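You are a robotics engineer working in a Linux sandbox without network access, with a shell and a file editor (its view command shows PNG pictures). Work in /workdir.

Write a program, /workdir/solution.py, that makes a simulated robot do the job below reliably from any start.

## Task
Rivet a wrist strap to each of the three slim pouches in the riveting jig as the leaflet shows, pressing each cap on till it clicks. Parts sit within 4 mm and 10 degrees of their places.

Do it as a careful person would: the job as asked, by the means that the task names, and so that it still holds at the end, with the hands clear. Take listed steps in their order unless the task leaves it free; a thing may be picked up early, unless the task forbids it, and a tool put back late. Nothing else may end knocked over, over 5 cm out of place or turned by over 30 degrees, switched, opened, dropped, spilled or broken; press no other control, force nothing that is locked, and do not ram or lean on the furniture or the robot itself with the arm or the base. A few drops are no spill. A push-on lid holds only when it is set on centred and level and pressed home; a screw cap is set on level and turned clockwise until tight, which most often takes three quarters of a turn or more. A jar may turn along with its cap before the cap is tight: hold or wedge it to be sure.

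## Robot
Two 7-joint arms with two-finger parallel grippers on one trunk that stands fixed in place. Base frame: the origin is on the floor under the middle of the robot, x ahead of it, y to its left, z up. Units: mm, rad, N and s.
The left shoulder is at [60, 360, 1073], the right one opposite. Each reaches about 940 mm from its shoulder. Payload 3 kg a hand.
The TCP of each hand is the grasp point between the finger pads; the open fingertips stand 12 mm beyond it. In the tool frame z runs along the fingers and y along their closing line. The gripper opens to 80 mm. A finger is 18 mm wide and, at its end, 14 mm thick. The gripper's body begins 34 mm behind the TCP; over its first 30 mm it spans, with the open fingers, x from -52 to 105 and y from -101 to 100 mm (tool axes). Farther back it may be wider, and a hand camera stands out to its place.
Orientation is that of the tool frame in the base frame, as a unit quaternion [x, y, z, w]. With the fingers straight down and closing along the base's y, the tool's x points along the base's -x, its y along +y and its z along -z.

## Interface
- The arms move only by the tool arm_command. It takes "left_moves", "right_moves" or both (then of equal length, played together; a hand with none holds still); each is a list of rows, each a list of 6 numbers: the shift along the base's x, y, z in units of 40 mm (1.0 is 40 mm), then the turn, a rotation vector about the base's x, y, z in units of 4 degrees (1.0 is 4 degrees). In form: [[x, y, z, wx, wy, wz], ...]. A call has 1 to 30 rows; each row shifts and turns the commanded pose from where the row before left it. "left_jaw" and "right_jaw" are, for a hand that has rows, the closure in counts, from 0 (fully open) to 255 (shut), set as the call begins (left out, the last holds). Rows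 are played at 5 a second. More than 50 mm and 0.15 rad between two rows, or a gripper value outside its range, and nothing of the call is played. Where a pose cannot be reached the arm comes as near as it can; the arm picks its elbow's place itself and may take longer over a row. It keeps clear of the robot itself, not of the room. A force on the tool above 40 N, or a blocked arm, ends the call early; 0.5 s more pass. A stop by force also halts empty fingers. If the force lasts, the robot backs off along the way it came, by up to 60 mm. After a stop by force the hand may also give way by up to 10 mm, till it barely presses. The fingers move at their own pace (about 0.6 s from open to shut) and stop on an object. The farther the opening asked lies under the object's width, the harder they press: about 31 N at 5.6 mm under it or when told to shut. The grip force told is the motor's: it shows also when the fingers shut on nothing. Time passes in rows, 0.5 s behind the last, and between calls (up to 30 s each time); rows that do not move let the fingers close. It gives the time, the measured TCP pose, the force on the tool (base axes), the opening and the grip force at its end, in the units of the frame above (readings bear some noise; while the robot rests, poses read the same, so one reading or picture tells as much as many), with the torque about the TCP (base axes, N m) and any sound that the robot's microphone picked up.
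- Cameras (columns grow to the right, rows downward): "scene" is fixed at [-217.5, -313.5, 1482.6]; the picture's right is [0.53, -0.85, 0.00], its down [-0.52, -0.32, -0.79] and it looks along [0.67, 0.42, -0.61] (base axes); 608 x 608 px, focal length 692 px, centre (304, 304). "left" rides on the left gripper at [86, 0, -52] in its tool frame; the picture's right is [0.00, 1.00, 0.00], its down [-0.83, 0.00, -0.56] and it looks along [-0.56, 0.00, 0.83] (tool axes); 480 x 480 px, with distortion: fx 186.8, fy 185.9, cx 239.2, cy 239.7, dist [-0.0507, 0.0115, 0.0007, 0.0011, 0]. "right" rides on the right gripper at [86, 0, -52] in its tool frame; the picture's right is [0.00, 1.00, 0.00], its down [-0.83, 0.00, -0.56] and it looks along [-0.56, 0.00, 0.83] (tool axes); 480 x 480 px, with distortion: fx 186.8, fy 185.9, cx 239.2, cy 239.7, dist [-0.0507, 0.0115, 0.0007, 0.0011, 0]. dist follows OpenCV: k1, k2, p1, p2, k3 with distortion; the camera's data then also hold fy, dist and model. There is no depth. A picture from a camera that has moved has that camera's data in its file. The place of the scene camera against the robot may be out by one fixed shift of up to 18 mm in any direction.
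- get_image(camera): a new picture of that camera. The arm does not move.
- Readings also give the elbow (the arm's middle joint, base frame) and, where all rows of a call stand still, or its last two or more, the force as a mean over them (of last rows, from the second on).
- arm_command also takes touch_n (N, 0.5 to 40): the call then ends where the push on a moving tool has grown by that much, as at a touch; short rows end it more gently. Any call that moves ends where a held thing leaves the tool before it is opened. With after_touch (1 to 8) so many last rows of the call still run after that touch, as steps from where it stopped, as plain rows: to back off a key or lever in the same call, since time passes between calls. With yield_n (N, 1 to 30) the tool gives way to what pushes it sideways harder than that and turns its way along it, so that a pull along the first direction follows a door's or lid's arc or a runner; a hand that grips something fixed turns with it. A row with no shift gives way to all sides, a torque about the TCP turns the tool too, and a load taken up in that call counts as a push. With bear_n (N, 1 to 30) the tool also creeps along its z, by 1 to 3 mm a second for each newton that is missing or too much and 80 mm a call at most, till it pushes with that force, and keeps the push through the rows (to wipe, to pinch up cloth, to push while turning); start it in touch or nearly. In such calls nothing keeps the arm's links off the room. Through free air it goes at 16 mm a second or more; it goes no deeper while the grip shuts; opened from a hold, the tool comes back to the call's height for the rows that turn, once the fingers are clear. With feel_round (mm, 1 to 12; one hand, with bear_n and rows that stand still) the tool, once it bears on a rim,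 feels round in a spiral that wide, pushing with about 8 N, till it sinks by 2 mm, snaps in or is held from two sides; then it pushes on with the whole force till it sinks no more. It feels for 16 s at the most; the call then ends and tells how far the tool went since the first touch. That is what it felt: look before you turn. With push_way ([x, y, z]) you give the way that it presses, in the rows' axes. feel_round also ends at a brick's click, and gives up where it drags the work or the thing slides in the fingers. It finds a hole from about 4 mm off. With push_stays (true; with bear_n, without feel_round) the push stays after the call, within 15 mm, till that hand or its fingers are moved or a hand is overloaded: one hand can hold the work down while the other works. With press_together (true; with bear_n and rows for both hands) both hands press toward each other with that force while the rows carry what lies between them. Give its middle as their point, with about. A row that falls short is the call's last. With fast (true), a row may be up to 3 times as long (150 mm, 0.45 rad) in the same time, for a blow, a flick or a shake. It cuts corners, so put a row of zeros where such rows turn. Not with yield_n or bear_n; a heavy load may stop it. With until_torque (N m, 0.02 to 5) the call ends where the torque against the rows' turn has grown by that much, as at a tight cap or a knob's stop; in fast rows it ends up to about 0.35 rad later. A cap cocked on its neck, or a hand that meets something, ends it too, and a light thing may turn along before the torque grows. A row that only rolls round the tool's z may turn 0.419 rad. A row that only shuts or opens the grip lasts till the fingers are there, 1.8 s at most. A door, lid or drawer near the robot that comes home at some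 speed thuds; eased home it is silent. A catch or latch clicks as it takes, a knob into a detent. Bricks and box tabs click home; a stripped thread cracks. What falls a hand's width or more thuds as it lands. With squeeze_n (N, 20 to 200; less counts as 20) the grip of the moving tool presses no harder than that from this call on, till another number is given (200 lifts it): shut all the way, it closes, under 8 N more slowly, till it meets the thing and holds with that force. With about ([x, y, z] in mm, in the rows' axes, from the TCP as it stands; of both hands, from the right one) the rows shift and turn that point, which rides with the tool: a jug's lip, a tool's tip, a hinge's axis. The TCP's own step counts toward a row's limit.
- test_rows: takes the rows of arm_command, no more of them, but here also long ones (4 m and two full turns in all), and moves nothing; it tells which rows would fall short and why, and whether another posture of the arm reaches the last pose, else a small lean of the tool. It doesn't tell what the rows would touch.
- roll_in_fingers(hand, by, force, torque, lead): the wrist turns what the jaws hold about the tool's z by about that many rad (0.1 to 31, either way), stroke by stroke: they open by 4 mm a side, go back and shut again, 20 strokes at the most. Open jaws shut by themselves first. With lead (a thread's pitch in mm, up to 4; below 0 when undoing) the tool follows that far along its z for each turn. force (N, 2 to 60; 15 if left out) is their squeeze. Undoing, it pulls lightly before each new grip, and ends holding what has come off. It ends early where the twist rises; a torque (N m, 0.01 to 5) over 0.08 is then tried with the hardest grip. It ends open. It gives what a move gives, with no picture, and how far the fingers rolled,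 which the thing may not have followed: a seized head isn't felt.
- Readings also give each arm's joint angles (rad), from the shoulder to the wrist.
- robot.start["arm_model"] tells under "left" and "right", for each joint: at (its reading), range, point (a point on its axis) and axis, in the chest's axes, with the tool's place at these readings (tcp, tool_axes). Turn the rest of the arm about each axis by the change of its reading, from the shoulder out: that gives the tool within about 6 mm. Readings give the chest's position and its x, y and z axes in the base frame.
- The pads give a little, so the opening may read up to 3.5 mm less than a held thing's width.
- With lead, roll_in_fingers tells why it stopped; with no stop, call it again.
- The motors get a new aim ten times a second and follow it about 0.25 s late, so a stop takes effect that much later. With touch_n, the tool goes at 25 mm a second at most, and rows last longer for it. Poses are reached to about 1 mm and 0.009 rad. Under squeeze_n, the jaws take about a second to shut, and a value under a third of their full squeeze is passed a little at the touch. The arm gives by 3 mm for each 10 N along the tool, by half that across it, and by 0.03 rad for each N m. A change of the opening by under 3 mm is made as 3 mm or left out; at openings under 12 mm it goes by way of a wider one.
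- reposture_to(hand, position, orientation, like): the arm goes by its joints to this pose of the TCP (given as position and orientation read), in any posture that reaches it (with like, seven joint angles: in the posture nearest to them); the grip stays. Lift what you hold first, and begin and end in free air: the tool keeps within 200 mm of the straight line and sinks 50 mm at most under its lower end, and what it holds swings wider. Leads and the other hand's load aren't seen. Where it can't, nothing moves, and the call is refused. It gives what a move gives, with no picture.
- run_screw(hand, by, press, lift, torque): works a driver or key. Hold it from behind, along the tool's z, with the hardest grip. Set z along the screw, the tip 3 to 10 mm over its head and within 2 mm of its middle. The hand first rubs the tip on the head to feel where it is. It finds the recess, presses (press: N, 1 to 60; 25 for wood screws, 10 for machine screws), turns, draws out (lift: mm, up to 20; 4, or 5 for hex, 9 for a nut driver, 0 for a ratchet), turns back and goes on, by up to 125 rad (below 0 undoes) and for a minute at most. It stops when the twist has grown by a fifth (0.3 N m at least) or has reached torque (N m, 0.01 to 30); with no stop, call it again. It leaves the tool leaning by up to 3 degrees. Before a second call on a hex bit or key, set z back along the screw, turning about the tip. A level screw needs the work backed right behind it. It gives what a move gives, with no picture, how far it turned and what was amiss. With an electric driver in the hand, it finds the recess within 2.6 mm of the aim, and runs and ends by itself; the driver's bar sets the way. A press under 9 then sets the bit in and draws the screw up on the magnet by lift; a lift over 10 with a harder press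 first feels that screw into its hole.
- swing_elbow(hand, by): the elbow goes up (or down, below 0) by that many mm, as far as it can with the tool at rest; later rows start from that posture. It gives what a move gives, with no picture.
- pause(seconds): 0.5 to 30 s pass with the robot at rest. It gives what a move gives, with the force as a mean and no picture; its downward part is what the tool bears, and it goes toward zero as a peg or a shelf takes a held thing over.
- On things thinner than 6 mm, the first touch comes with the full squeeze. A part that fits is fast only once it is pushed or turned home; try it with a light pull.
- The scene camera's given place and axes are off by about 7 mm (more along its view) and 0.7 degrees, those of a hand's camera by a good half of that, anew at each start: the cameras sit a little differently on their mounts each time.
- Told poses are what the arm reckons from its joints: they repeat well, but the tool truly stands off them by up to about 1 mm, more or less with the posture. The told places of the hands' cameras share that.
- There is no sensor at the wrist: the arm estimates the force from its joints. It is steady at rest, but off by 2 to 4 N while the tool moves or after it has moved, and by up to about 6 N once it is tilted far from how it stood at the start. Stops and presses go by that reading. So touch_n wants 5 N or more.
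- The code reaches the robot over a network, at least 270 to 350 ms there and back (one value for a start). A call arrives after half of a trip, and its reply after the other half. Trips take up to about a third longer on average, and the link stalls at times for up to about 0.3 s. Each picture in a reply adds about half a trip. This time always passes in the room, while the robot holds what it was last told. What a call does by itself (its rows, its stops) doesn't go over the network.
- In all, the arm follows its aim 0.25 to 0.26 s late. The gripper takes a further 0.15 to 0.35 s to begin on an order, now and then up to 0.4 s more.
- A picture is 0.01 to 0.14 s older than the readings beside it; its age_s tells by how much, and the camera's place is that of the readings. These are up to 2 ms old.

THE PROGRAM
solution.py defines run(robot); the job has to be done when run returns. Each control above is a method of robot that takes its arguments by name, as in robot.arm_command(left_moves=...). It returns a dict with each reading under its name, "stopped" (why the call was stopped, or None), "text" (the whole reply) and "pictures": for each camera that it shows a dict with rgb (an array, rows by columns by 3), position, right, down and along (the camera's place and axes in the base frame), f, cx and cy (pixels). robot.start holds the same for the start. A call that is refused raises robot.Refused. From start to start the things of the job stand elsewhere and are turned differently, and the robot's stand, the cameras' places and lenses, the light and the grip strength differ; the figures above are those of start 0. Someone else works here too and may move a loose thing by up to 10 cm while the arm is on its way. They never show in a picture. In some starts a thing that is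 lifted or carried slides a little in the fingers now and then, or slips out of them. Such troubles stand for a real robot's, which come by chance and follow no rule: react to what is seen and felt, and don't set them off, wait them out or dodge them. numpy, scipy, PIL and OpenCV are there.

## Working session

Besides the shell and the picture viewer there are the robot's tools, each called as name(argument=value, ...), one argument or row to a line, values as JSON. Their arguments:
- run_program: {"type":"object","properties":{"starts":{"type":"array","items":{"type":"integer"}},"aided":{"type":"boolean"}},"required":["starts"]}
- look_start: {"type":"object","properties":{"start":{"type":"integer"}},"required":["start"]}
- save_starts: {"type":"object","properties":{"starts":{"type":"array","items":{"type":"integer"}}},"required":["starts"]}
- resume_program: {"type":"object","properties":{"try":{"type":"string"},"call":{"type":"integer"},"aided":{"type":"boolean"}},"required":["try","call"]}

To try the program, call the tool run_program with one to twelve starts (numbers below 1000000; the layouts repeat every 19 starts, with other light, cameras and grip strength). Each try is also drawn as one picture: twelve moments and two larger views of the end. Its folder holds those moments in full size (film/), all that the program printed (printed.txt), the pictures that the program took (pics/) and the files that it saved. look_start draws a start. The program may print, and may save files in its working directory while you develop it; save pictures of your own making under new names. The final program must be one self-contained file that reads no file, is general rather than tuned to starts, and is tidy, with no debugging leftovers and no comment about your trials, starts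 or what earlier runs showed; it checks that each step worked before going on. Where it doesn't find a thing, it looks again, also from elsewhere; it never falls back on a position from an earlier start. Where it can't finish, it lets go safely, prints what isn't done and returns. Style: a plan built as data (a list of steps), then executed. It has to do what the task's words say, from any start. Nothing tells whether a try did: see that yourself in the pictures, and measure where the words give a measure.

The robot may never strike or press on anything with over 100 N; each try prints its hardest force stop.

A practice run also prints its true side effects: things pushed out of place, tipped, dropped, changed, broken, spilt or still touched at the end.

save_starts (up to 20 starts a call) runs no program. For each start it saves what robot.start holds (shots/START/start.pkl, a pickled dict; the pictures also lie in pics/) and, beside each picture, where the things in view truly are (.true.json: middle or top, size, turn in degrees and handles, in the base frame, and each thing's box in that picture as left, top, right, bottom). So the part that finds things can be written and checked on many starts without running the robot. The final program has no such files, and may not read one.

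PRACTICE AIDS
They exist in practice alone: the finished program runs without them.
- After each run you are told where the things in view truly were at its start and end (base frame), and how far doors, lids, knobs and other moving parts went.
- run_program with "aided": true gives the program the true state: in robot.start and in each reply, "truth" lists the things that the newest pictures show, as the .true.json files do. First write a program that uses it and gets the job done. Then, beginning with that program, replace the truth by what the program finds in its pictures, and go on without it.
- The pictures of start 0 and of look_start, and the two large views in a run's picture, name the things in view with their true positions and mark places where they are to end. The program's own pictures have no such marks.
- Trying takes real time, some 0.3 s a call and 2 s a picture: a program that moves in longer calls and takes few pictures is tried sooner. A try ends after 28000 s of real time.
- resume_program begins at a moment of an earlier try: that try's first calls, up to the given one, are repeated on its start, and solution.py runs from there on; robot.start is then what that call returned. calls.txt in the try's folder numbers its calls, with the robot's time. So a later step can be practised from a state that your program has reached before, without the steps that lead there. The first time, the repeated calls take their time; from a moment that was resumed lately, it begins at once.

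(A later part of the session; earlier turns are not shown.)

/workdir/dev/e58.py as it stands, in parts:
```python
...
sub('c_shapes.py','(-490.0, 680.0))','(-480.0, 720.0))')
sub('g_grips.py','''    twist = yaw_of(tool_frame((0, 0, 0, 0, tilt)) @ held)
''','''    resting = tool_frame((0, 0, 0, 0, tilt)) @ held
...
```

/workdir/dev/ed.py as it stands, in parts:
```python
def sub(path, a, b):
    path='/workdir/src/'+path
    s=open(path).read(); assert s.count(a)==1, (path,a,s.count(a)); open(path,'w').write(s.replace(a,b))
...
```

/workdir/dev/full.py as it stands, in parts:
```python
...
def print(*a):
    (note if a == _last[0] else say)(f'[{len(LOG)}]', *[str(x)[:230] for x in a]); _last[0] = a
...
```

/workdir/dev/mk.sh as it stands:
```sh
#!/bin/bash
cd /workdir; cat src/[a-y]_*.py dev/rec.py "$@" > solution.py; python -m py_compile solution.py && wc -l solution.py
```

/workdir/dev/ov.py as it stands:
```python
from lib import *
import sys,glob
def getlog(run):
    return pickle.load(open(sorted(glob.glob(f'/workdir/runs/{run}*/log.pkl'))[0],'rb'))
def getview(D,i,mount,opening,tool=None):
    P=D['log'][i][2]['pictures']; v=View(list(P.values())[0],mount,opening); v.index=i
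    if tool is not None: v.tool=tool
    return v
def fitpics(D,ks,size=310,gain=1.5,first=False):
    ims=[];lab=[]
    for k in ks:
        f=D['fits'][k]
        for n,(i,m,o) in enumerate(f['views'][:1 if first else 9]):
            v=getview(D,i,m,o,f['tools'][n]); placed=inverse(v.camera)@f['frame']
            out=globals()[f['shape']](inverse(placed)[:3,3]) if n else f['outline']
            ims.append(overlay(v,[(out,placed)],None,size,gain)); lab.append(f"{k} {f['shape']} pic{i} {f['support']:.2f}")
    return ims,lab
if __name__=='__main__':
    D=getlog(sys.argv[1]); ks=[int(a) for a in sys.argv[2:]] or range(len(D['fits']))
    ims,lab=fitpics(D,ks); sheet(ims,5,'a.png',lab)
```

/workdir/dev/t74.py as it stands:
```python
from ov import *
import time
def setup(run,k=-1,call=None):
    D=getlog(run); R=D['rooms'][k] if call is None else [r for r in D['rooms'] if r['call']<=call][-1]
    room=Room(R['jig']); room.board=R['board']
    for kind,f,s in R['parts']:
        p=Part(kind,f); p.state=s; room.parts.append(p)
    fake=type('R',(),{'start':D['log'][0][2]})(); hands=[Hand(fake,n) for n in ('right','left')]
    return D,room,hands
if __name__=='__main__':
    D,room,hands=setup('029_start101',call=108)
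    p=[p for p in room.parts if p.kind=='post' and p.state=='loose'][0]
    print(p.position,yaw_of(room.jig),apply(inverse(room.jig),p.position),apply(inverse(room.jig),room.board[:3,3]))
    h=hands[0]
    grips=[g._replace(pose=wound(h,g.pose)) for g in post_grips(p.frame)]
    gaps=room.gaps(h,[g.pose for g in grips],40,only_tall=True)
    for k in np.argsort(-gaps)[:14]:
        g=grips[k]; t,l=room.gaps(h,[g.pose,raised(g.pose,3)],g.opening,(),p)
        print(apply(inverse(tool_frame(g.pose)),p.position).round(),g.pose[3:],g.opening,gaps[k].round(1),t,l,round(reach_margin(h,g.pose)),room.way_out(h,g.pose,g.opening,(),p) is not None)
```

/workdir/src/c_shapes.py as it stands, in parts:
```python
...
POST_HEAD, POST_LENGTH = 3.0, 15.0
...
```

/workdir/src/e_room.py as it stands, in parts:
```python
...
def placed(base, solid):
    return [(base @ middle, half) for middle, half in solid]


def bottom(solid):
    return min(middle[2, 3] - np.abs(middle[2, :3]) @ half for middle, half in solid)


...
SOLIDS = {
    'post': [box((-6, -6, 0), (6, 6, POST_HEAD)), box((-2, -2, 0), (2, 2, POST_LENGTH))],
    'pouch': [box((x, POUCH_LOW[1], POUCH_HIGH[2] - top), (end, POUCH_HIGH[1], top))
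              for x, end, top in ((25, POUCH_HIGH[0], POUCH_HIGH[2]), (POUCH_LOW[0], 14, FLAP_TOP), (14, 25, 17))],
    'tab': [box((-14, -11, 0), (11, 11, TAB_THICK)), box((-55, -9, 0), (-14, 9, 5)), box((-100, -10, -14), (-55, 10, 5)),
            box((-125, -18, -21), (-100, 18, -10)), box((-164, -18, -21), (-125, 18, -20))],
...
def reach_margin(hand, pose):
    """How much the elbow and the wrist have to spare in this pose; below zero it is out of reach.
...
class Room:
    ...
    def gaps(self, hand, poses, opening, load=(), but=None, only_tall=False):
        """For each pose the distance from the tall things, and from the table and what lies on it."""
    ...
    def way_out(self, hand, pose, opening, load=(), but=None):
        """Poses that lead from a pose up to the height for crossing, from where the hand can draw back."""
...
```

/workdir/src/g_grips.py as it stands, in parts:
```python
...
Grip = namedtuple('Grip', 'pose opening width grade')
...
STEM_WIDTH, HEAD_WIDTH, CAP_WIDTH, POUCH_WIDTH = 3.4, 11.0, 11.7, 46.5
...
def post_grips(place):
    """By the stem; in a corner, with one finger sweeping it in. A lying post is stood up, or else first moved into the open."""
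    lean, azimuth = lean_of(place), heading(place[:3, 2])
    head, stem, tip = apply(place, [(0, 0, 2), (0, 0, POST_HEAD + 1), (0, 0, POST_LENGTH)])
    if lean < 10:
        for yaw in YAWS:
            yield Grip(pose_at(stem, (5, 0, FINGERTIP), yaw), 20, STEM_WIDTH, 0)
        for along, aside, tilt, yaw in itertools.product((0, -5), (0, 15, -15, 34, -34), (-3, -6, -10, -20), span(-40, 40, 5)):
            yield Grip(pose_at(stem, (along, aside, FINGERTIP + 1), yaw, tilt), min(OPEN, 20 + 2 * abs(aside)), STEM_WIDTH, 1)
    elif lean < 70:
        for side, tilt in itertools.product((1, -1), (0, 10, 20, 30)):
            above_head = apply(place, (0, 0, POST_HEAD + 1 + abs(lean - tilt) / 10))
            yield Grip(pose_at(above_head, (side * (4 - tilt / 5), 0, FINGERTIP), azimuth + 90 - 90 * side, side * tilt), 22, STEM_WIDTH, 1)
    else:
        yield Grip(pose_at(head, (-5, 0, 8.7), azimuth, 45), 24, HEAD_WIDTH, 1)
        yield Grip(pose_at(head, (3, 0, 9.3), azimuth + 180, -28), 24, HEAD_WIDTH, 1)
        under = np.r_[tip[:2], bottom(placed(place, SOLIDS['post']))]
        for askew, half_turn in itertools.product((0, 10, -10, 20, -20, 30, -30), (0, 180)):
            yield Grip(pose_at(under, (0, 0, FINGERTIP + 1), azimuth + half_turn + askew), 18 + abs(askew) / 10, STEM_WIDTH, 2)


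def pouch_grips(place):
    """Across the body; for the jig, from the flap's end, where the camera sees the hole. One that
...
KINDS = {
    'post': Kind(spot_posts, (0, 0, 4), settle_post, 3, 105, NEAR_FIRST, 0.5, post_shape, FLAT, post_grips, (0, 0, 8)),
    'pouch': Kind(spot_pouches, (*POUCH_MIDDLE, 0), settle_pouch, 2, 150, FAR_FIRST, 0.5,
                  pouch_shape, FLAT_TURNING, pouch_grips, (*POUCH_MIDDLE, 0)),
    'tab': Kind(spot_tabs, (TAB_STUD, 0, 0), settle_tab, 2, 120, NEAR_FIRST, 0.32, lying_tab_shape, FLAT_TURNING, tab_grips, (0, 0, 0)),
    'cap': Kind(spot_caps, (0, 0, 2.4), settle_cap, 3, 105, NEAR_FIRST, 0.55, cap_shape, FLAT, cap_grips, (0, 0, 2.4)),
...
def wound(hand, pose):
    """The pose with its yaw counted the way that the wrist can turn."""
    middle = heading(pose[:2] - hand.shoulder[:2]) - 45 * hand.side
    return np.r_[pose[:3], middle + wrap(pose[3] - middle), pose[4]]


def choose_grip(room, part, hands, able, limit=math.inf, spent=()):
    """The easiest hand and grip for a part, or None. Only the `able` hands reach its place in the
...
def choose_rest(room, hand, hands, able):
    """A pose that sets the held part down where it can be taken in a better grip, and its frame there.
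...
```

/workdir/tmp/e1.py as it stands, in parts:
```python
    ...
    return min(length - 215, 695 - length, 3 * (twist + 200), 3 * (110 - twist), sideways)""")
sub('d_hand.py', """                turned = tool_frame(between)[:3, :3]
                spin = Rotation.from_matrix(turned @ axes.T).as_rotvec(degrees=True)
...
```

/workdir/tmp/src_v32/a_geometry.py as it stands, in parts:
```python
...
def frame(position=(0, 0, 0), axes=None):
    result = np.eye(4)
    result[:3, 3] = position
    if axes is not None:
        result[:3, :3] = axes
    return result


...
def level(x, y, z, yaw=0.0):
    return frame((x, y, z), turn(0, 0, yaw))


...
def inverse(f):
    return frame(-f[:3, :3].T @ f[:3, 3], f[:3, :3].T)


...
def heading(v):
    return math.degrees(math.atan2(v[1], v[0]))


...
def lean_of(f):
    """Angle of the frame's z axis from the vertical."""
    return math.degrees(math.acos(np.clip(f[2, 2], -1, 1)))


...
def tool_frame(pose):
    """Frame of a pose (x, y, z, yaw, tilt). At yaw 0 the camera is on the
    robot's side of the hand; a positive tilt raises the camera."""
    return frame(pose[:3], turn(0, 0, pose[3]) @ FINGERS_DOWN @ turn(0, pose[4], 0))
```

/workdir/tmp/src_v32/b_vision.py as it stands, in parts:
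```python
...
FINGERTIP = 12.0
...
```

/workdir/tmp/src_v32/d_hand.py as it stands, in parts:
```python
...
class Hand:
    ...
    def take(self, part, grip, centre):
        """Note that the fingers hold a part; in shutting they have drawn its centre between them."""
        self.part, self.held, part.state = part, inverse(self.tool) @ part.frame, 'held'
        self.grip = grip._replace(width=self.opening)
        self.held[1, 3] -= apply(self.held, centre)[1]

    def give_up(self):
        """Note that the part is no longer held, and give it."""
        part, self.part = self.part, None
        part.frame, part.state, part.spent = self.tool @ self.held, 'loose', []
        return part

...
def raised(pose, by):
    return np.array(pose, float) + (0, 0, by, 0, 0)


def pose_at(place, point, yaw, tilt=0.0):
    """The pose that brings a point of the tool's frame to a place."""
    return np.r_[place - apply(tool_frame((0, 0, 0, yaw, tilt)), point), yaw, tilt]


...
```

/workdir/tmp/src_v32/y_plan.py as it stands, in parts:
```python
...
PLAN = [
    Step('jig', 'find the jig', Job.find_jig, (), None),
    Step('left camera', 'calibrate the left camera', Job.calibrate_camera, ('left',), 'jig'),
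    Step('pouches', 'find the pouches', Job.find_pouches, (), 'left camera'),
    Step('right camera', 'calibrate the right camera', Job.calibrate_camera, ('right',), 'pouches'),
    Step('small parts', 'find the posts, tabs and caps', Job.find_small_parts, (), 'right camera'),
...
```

View /workdir/tmp/a.png

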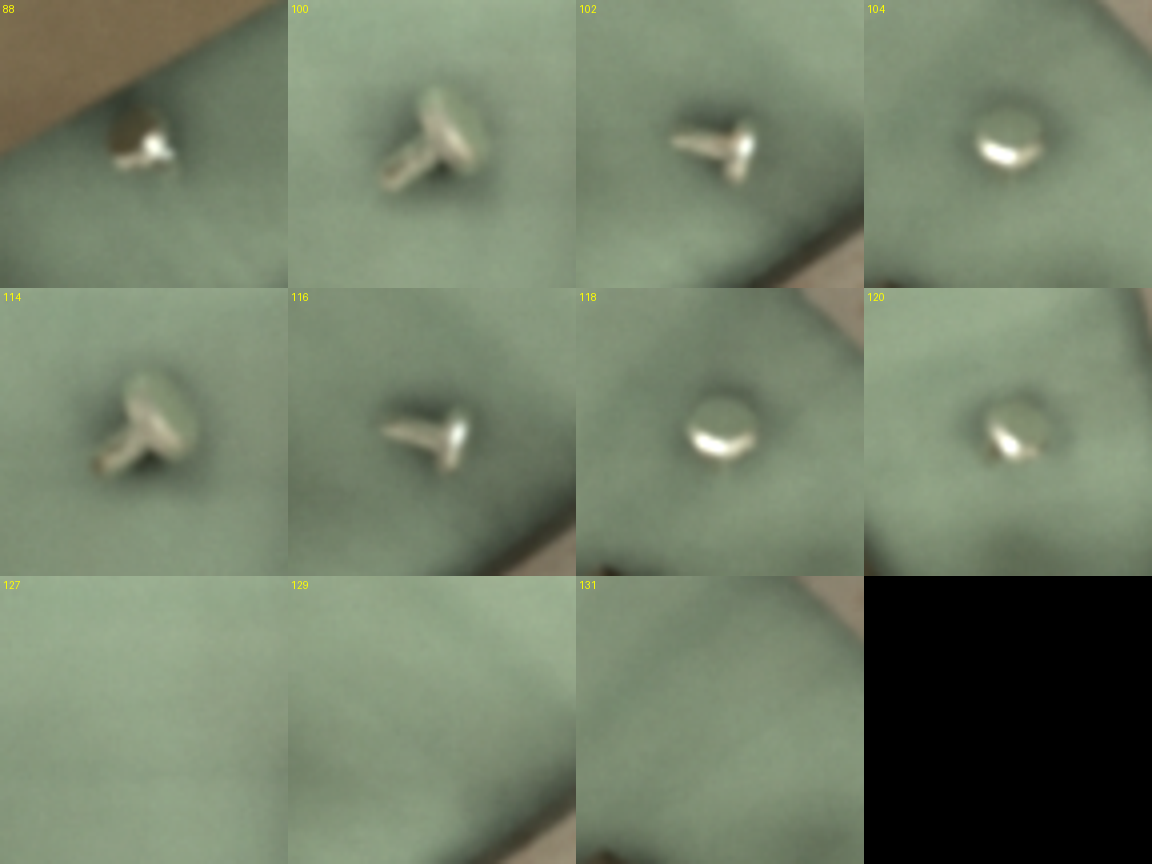

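```bash
cd /workdir/dev && cat > t105.py <<'EOF'
from t74 import *
D,room,hands=setup('036_start131',call=88)
p=[p for p in room.parts if p.kind=='post' and p.state=='loose'][0]
print(p.position, heading(p.frame[:3,2]), POST_HEAD, POST_LENGTH, FINGERTIP)
for name,F in (('first',p.frame),('second',D['fits'][87]['frame'])):
  p.frame=F
  print(name, F[:3,3], 'az',heading(F[:3,2]))
  for h in hands:
    for g in list(post_grips(p.frame))[:6]:
        g=g._replace(pose=wound(h,g.pose))
        t,l=room.gaps(h,[g.pose,raised(g.pose,3)],g.opening,(),p)
        print(h.name,g.grade,g.pose,t,l,round(reach_margin(h,g.pose)),room.way_out(h,g.pose,g.opening,(),p) is not None)
EOF
python t105.py; sed -n 1,60p ../src/c_shapes.py
```

```text
[564.64 -45.09 746.92] 87.14177487166552 3.0 15.0 12.0
first [564.64 -45.09 746.92] az 87.14177487166552
right 1 [564.86 -40.59 755.96  87.14  45.  ] [-31.28 -30.19] [0.02 3.02] 64 True
right 1 [564.82 -41.49 755.89 -92.86 -28.  ] [-27.15 -26.06] [-4.59 -1.59] -69 True
right 2 [565.35 -30.92 753.12  87.14   0.  ] [-23.16 -22.07] [0.84 3.84] 168 True
right 2 [565.35 -30.92 753.12 -92.86   0.  ] [-23.16 -22.07] [0.84 3.84] -48 True
right 2 [565.35 -30.92 753.12  97.14   0.  ] [-23.91 -22.82] [0.84 3.84] 168 True
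right 2 [565.35 -30.92 753.12 -82.86   0.  ] [-23.91 -22.82] [0.84 3.84] -18 True
left 1 [564.86 -40.59 755.96  87.14  45.  ] [-31.28 -30.19] [-10.6  -7.6] -17 True
left 1 [564.82 -41.49 755.89 -92.86 -28.  ] [-27.15 -26.06] [-4.59 -1.59] 165 True
left 2 [565.35 -30.92 753.12  87.14   0.  ] [-23.16 -22.07] [0.84 3.84] -45 True
left 2 [565.35 -30.92 753.12 -92.86   0.  ] [-23.16 -22.07] [0.84 3.84] 133 True
left 2 [565.35 -30.92 753.12  97.14   0.  ] [-23.91 -22.82] [0.84 3.84] -75 True
left 2 [565.35 -30.92 753.12 -82.86   0.  ] [-23.91 -22.82] [0.84 3.84] 133 True
second [435.25  -9.5  746.67] az -50.89769695962123
right 1 [438.09 -13.   755.71 -50.9   45.  ] [75.87 76.96] [-7.61 -5.78] 102 True
right 1 [437.53 -12.3  755.64 129.1  -28.  ] [94.52 95.61] [-15.23 -12.58] 233 True
right 2 [444.2  -20.51 752.83 -50.9    0.  ] [100.14 101.23] [0.55 3.55] 53 True
right 2 [444.2  -20.51 752.83 129.1    0.  ] [100.14 101.23] [0.55 3.55] 225 True
right 2 [444.2  -20.51 752.83 -40.9    0.  ] [109.45 110.54] [0.55 3.55] 83 True
right 2 [444.2  -20.51 752.83 139.1    0.  ] [104.69 105.78] [0.55 3.55] 225 True
left 1 [438.09 -13.   755.71 -50.9   45.  ] [75.49 76.57] [-7.61 -5.78] 71 True
left 1 [ 437.53  -12.3   755.64 -230.9   -28.  ] [94.52 95.61] [-15.23 -12.58] 45 True
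left 2 [444.2  -20.51 752.83 -50.9    0.  ] [100.14 101.23] [0.55 3.55] 228 True
left 2 [ 444.2   -20.51  752.83 -230.9     0.  ] [100.14 101.23] [0.55 3.55] 41 True
left 2 [444.2  -20.51 752.83 -40.9    0.  ] [109.45 110.54] [0.55 3.55] 228 True
left 2 [ 444.2   -20.51  752.83 -220.9     0.  ] [104.69 105.78] [0.55 3.55] 71 True


# ---------------------------------------------------------------- the things
# Each has its own frame, with z up from its underside. The pouch and the tab
# have their origin at the hole; x points away from the robot when they lie in
# the jig.

TABLE_ABOUT = 740.0
LOW_THINGS_TOP = 34.0
TABLE_TOP = ((-220.0, 235.0), (-480.0, 720.0))
BOARD = (95.0, 85.0, 9.0)
BOARD_ROWS, TAB_X, TAB_Z, CAP_X, CAP_Z = (50.0, 0.0, -50.0), -33.5, 21.0, 62.3, 19.0
PLATE = (105.0, 150.0, 10.0)
ANVIL_X, ANVIL_YS, ANVIL_TOP, CUP_FLOOR = -45.8, (-95.0, 0.0, 95.0), 19.6, 16.8
POST_HEAD, POST_LENGTH = 3.0, 15.0
FLAP_LOW, FLAP_TOP = 9.5, 12.5
POUCH_LOW, POUCH_HIGH = (-12.6, -16.8, 0.0), (138.2, 38.7, 22.0)
POUCH_MIDDLE = (62.8, 10.95)
TAB_THICK, TAB_RING, TAB_STUD = 3.5, -24.7, -44.2
CAP_RESTING, CAP_TOP = 28.0, 7.3
CAP_PROFILE = ((6.4, 0.0), (6.4, 4.8), (5.7, 6.0), (4.2, 6.8), (2.2, 7.2), (0.5, CAP_TOP))
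HEAD_PROFILE = ((4.8, 0.0), (5.6, 0.8), (6.0, 1.8), (6.0, POST_HEAD))


def skirted(outline, eye, drop):
    """The outline of a slab: where a side faces the eye, its lower edge bounds the slab."""
    outline = outline.copy()
    outline[facing(outline, eye) > 0, 2] -= drop
    return outline


def jig_shape(eye):
    x, y, z = PLATE
    edges = polyline([(x, y), (-x, y), (-x, -y), (x, -y)], z, ANY, 6)
    parts = [edges[facing(edges, eye) < 0.3]]
    for y in ANVIL_YS:
        parts += [circle((ANVIL_X, y, ANVIL_TOP - 0.5), 10.1, BRIGHTER, 16),
                  circle((ANVIL_X, y, ANVIL_TOP), 6.35, DARKER, 24),
                  line((-82.85, y - 10, 23.3), (-82.85, y + 10, 23.3), ANY, 2.5)]
    return np.vstack(parts)


def anvil_shape(eye):
    return np.vstack([circle((0, 0, -0.5), 10.1, BRIGHTER, 16), circle((0, 0, 0), 6.35, DARKER, 32)])


def stem_shape(eye, low=POST_HEAD + 1):
    toward = unit(np.array([eye[0], eye[1], 0.0]))
    side = 2.0 * np.array([-toward[1], toward[0], 0.0])
    top, bottom = np.array([0, 0, POST_LENGTH - 1.0]), np.array([0, 0, low])
    tip = circle((0, 0, POST_LENGTH - 0.5), 1.75, ANY, 16)
    if math.hypot(eye[0], eye[1]) < 0.3 * abs(eye[2]):
        return tip
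    tip = tip[tip[:, :3] @ toward * eye[2] < 0]
    return np.vstack([line(side + bottom, side + top, ANY, 1.0), line(top - side, bottom - side, ANY, 1.0), tip])


def crosses(points, eye, radius, low, high):
    """Whether the lines from points to the eye pass through a cylinder about the z axis."""
    path = points[:, None] + span(0.5, 20, 0.5)[:, None] * unit(eye - points)[:, None]
```

```bash
cd /workdir/dev && python - <<'EOF'
from ed import *
sub('g_grips.py', """tells how often the part has then to be set down and taken anew before it can go into the jig.\"\"\"""",
 """tells how often the part has then to be set down and taken anew before it can go into the jig; a
fraction more marks an awkward grip.\"\"\"""")
sub('g_grips.py', "(0, 0, POST_HEAD + 1), (0, 0, POST_LENGTH)])", "(0, 0, POST_HEAD + 2), (0, 0, POST_LENGTH)])")
sub('g_grips.py', "(along, aside, FINGERTIP + 1), yaw, tilt)", "(along, aside, FINGERTIP), yaw, tilt)")
sub('g_grips.py', """        under = np.r_[tip[:2], bottom(placed(place, SOLIDS['post']))]
        for askew, half_turn in itertools.product((0, 10, -10, 20, -20, 30, -30), (0, 180)):
            yield Grip(pose_at(under, (0, 0, FINGERTIP + 1), azimuth + half_turn + askew), 18 + abs(askew) / 10, STEM_WIDTH, 2)
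""", """        for askew, half_turn in itertools.product((0, 10, -10, 20, -20, 30, -30), (0, 180)):
            beyond = np.r_[tip[:2] + (1.5 + abs(askew) / 15) * place[:2, 2], bottom(placed(place, SOLIDS['post']))]
            pose = pose_at(beyond, (0, 0, FINGERTIP + 1), azimuth + half_turn + askew)
            yield Grip(pose, 18 + abs(askew) / 10, STEM_WIDTH, 2 + abs(askew) / 100)
""")
sub('d_hand.py', """        \"\"\"Note that the fingers hold a part; in shutting they have drawn its centre between them.\"\"\"
        self.part, self.held, part.state = part, inverse(self.tool) @ part.frame, 'held'
        self.grip = grip._replace(width=self.opening)
""", """        \"\"\"Note that the fingers hold a part. In shutting they have drawn its centre between
        them, and have turned a lying post along their pads.\"\"\"
        self.part, self.held, part.state = part, inverse(self.tool) @ part.frame, 'held'
        self.grip = grip._replace(width=self.opening)
        if part.kind == 'post' and lean_of(part.frame) > 70:
            self.held = level(0, 0, 0, 90 - (heading(self.held[:3, 2]) + 90) % 180) @ self.held
""")
EOF
cat > t106.py <<'EOF'
from t74 import *
D,room,hands=setup('036_start131',call=88)
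p=[p for p in room.parts if p.kind=='post' and p.state=='loose'][0]
for name,F in (('first',p.frame),('second',D['fits'][87]['frame'])):
  p.frame=F
  for lim in (5,15,math.inf):
    c=choose_grip(room,p,hands,hands,lim)
    if c: break
  h,g=c; print(name,h.name,g, room.gaps(h,[g.pose],g.opening,(),p))
  h.reply=dict(h.reply); h.reply[h.name+'_position']=g.pose[:3]; h.reply[h.name+'_orientation']=Rotation.from_matrix(tool_frame(g.pose)[:3,:3]).as_quat(); h.angles=g.pose[3:]; h.reply[h.name+'_gripper_width']=3
  h.take(p,g,KINDS['post'].centre); print(h.held)
  pose,rest=choose_rest(room,h,hands,hands); print(pose,rest[:3,3],heading(rest[:3,2]))
  h.give_up(); p.frame=rest; print(choose_grip(room,p,hands,hands,15))
EOF
python t106.py; cat caps.py | head -60; cat full.py
```

```text
first right Grip(pose=array([565.51, -27.62, 753.12,  57.14,   0.  ]), opening=21.0, width=3.4, grade=2.3) (array([8.99]), array([0.84]))
[[ 0.33  0.01 -0.95 17.49]
 [-0.02  1.    0.   -0.  ]
 [ 0.95  0.02  0.33  6.2 ]
 [ 0.    0.    0.    1.  ]]
[425.18 -23.89 753.28  60.     0.  ] [416.43 -39.04 747.08] 59.99999999999999
(<lib.Hand object at 0x7f47976323c0>, Grip(pose=array([418.68, -35.14, 756.12,  60.  ,  45.  ]), opening=24, width=11.0, grade=1))
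second right Grip(pose=array([445.09, -21.61, 752.83, 129.1 ,   0.  ]), opening=18.0, width=3.4, grade=2.0) (array([99.31]), array([0.55]))
[[ -0.32  -0.01   0.95 -15.61]
 [  0.03  -1.    -0.     0.  ]
 [  0.95   0.03   0.32   6.16]
 [  0.     0.     0.     1.  ]]
[425.18 -23.89 753.28  15.     0.  ] [440.25 -19.85 747.12] -165.00000000000003
(<lib.Hand object at 0x7f47976323c0>, Grip(pose=array([436.77, -20.78, 756.09,  15.  , -28.  ]), opening=24, width=11.0, grade=1))
# development only: topples a cap on purpose, then lets the program stand it up; also drops a post over its anvil
_level_tilt = level_tilt
FORCE = []
def level_tilt(part, held): return FORCE.pop() if FORCE else _level_tilt(part, held)
def truth_of(job, word, where):
    ts = job.left.robot.things(word)
    t = min(ts, key=lambda t: apart(t['centre'], where), default=None)
    return t and (t['centre'], t['tilt'])
def topple(job):
    room, hand = job.room, job.right
    caps = [p for p in room.parts if p.kind == 'cap']
    for cap, yaw in itertools.product(caps, (0, 30, -30, 60, -60, 90, -90, 120, 150, 180)):
        grip = Grip(wound(hand, pose_at(apply(cap.frame, (0, 0, 2.4)), (-3, 0, 10.2), yaw, 45)), 24, CAP_WIDTH, 1)
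        if room.allows(hand, grip.pose, 24, (), cap): break
    else: raise Abort('no way to topple')
    for other in caps:
        if other is not cap: other.state = 'fitted'
    job.pick(cap, hand, grip); FORCE.append(-45.0); job.set_down(hand, job.hands)
    say('on side', truth_of(job, 'cap', cap.position), cap.position.round(), round(lean_of(cap.frame)))
    if int(job.left.robot.start['pictures']['scene']['rgb'].sum()) % 4 and 60 < lean_of(cap.frame) < 120:
        grip = Grip(wound(hand, pose_at(apply(cap.frame, (0, 0, 2.4)), (3, 0, 9.8), heading(cap.frame[:3, 2]), -28)), 24, CAP_WIDTH, 1)
        if room.allows(hand, grip.pose, 24, (), cap, low=0):
            job.pick(cap, hand, grip); FORCE.append(48.0); job.set_down(hand, job.hands)
            say('on dome', truth_of(job, 'cap', cap.position), cap.position.round(), round(lean_of(cap.frame)))
def righting(job):
    hand = job.fetch('cap', 0)
    say('FETCHED', len(LOG), truth_of(job, 'cap', hand.pose), hand.pose.round())
    job.set_down(hand, job.hands)
def drop_post(job):
    hand = job.fetch('post', 1)
    seat = np.r_[job.room.anvil(1)[:2, 3], job.room.table + CUP_FLOOR]
    job.travel(hand, job.over(hand, seat + (0, 0, 23)))
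    hand.set_jaws(12); hand.set_jaws(0)
    say('post let go', truth_of(job, 'post', seat), seat.round())
PLAN[5:] = [Step('drop', 'drop a post', drop_post, (), 'small parts'), fit_step('post', 1, 'set a post into the {} anvil', 'drop'),
            Step('topple', 'topple a cap', topple, (), 'small parts'), Step('right', 'right the cap', righting, (), 'topple')]
TRIES = 2
LIMIT = 260
JOB = []
def snapshot(job): return dict(call=len(LOG), jig=job.room.jig, board=job.room.board, parts=[(p.kind, p.frame, p.state) for p in job.room.parts], hands=[(h.pose, h.mount, h.offset, h.bias) for h in job.hands])
_run = run
_attempt = attempt
def attempt(job, robot, step):
    note('==', step.title, f'(call {len(LOG)})')
    JOB[:] = [job]
    if job.room: ROOMS.append(snapshot(job))
    return _attempt(job, robot, step)
_last = [None]
def print(*a):
    (note if a == _last[0] else say)(f'[{len(LOG)}]', *[str(x)[:230] for x in a]); _last[0] = a
def body(r):
    t0 = time.time()
    try:
        _run(r)
    finally:
        say('calls', len(LOG), 'pictures', sum(e[0] == 'get_image' for e in LOG), 'sim', LOG[-1][2].get('time_s'), 'real', round(time.time() - t0))
def run(robot): dev_run(robot, body)
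```

```bash
cd /workdir && cat > dev/posts.py <<'EOF'
# development only: the plan up to the posts
PLAN[8:] = []
LIMIT = 260
EOF
dev/mk.sh dev/full.py dev/posts.py
```

```text
2147 solution.py
```

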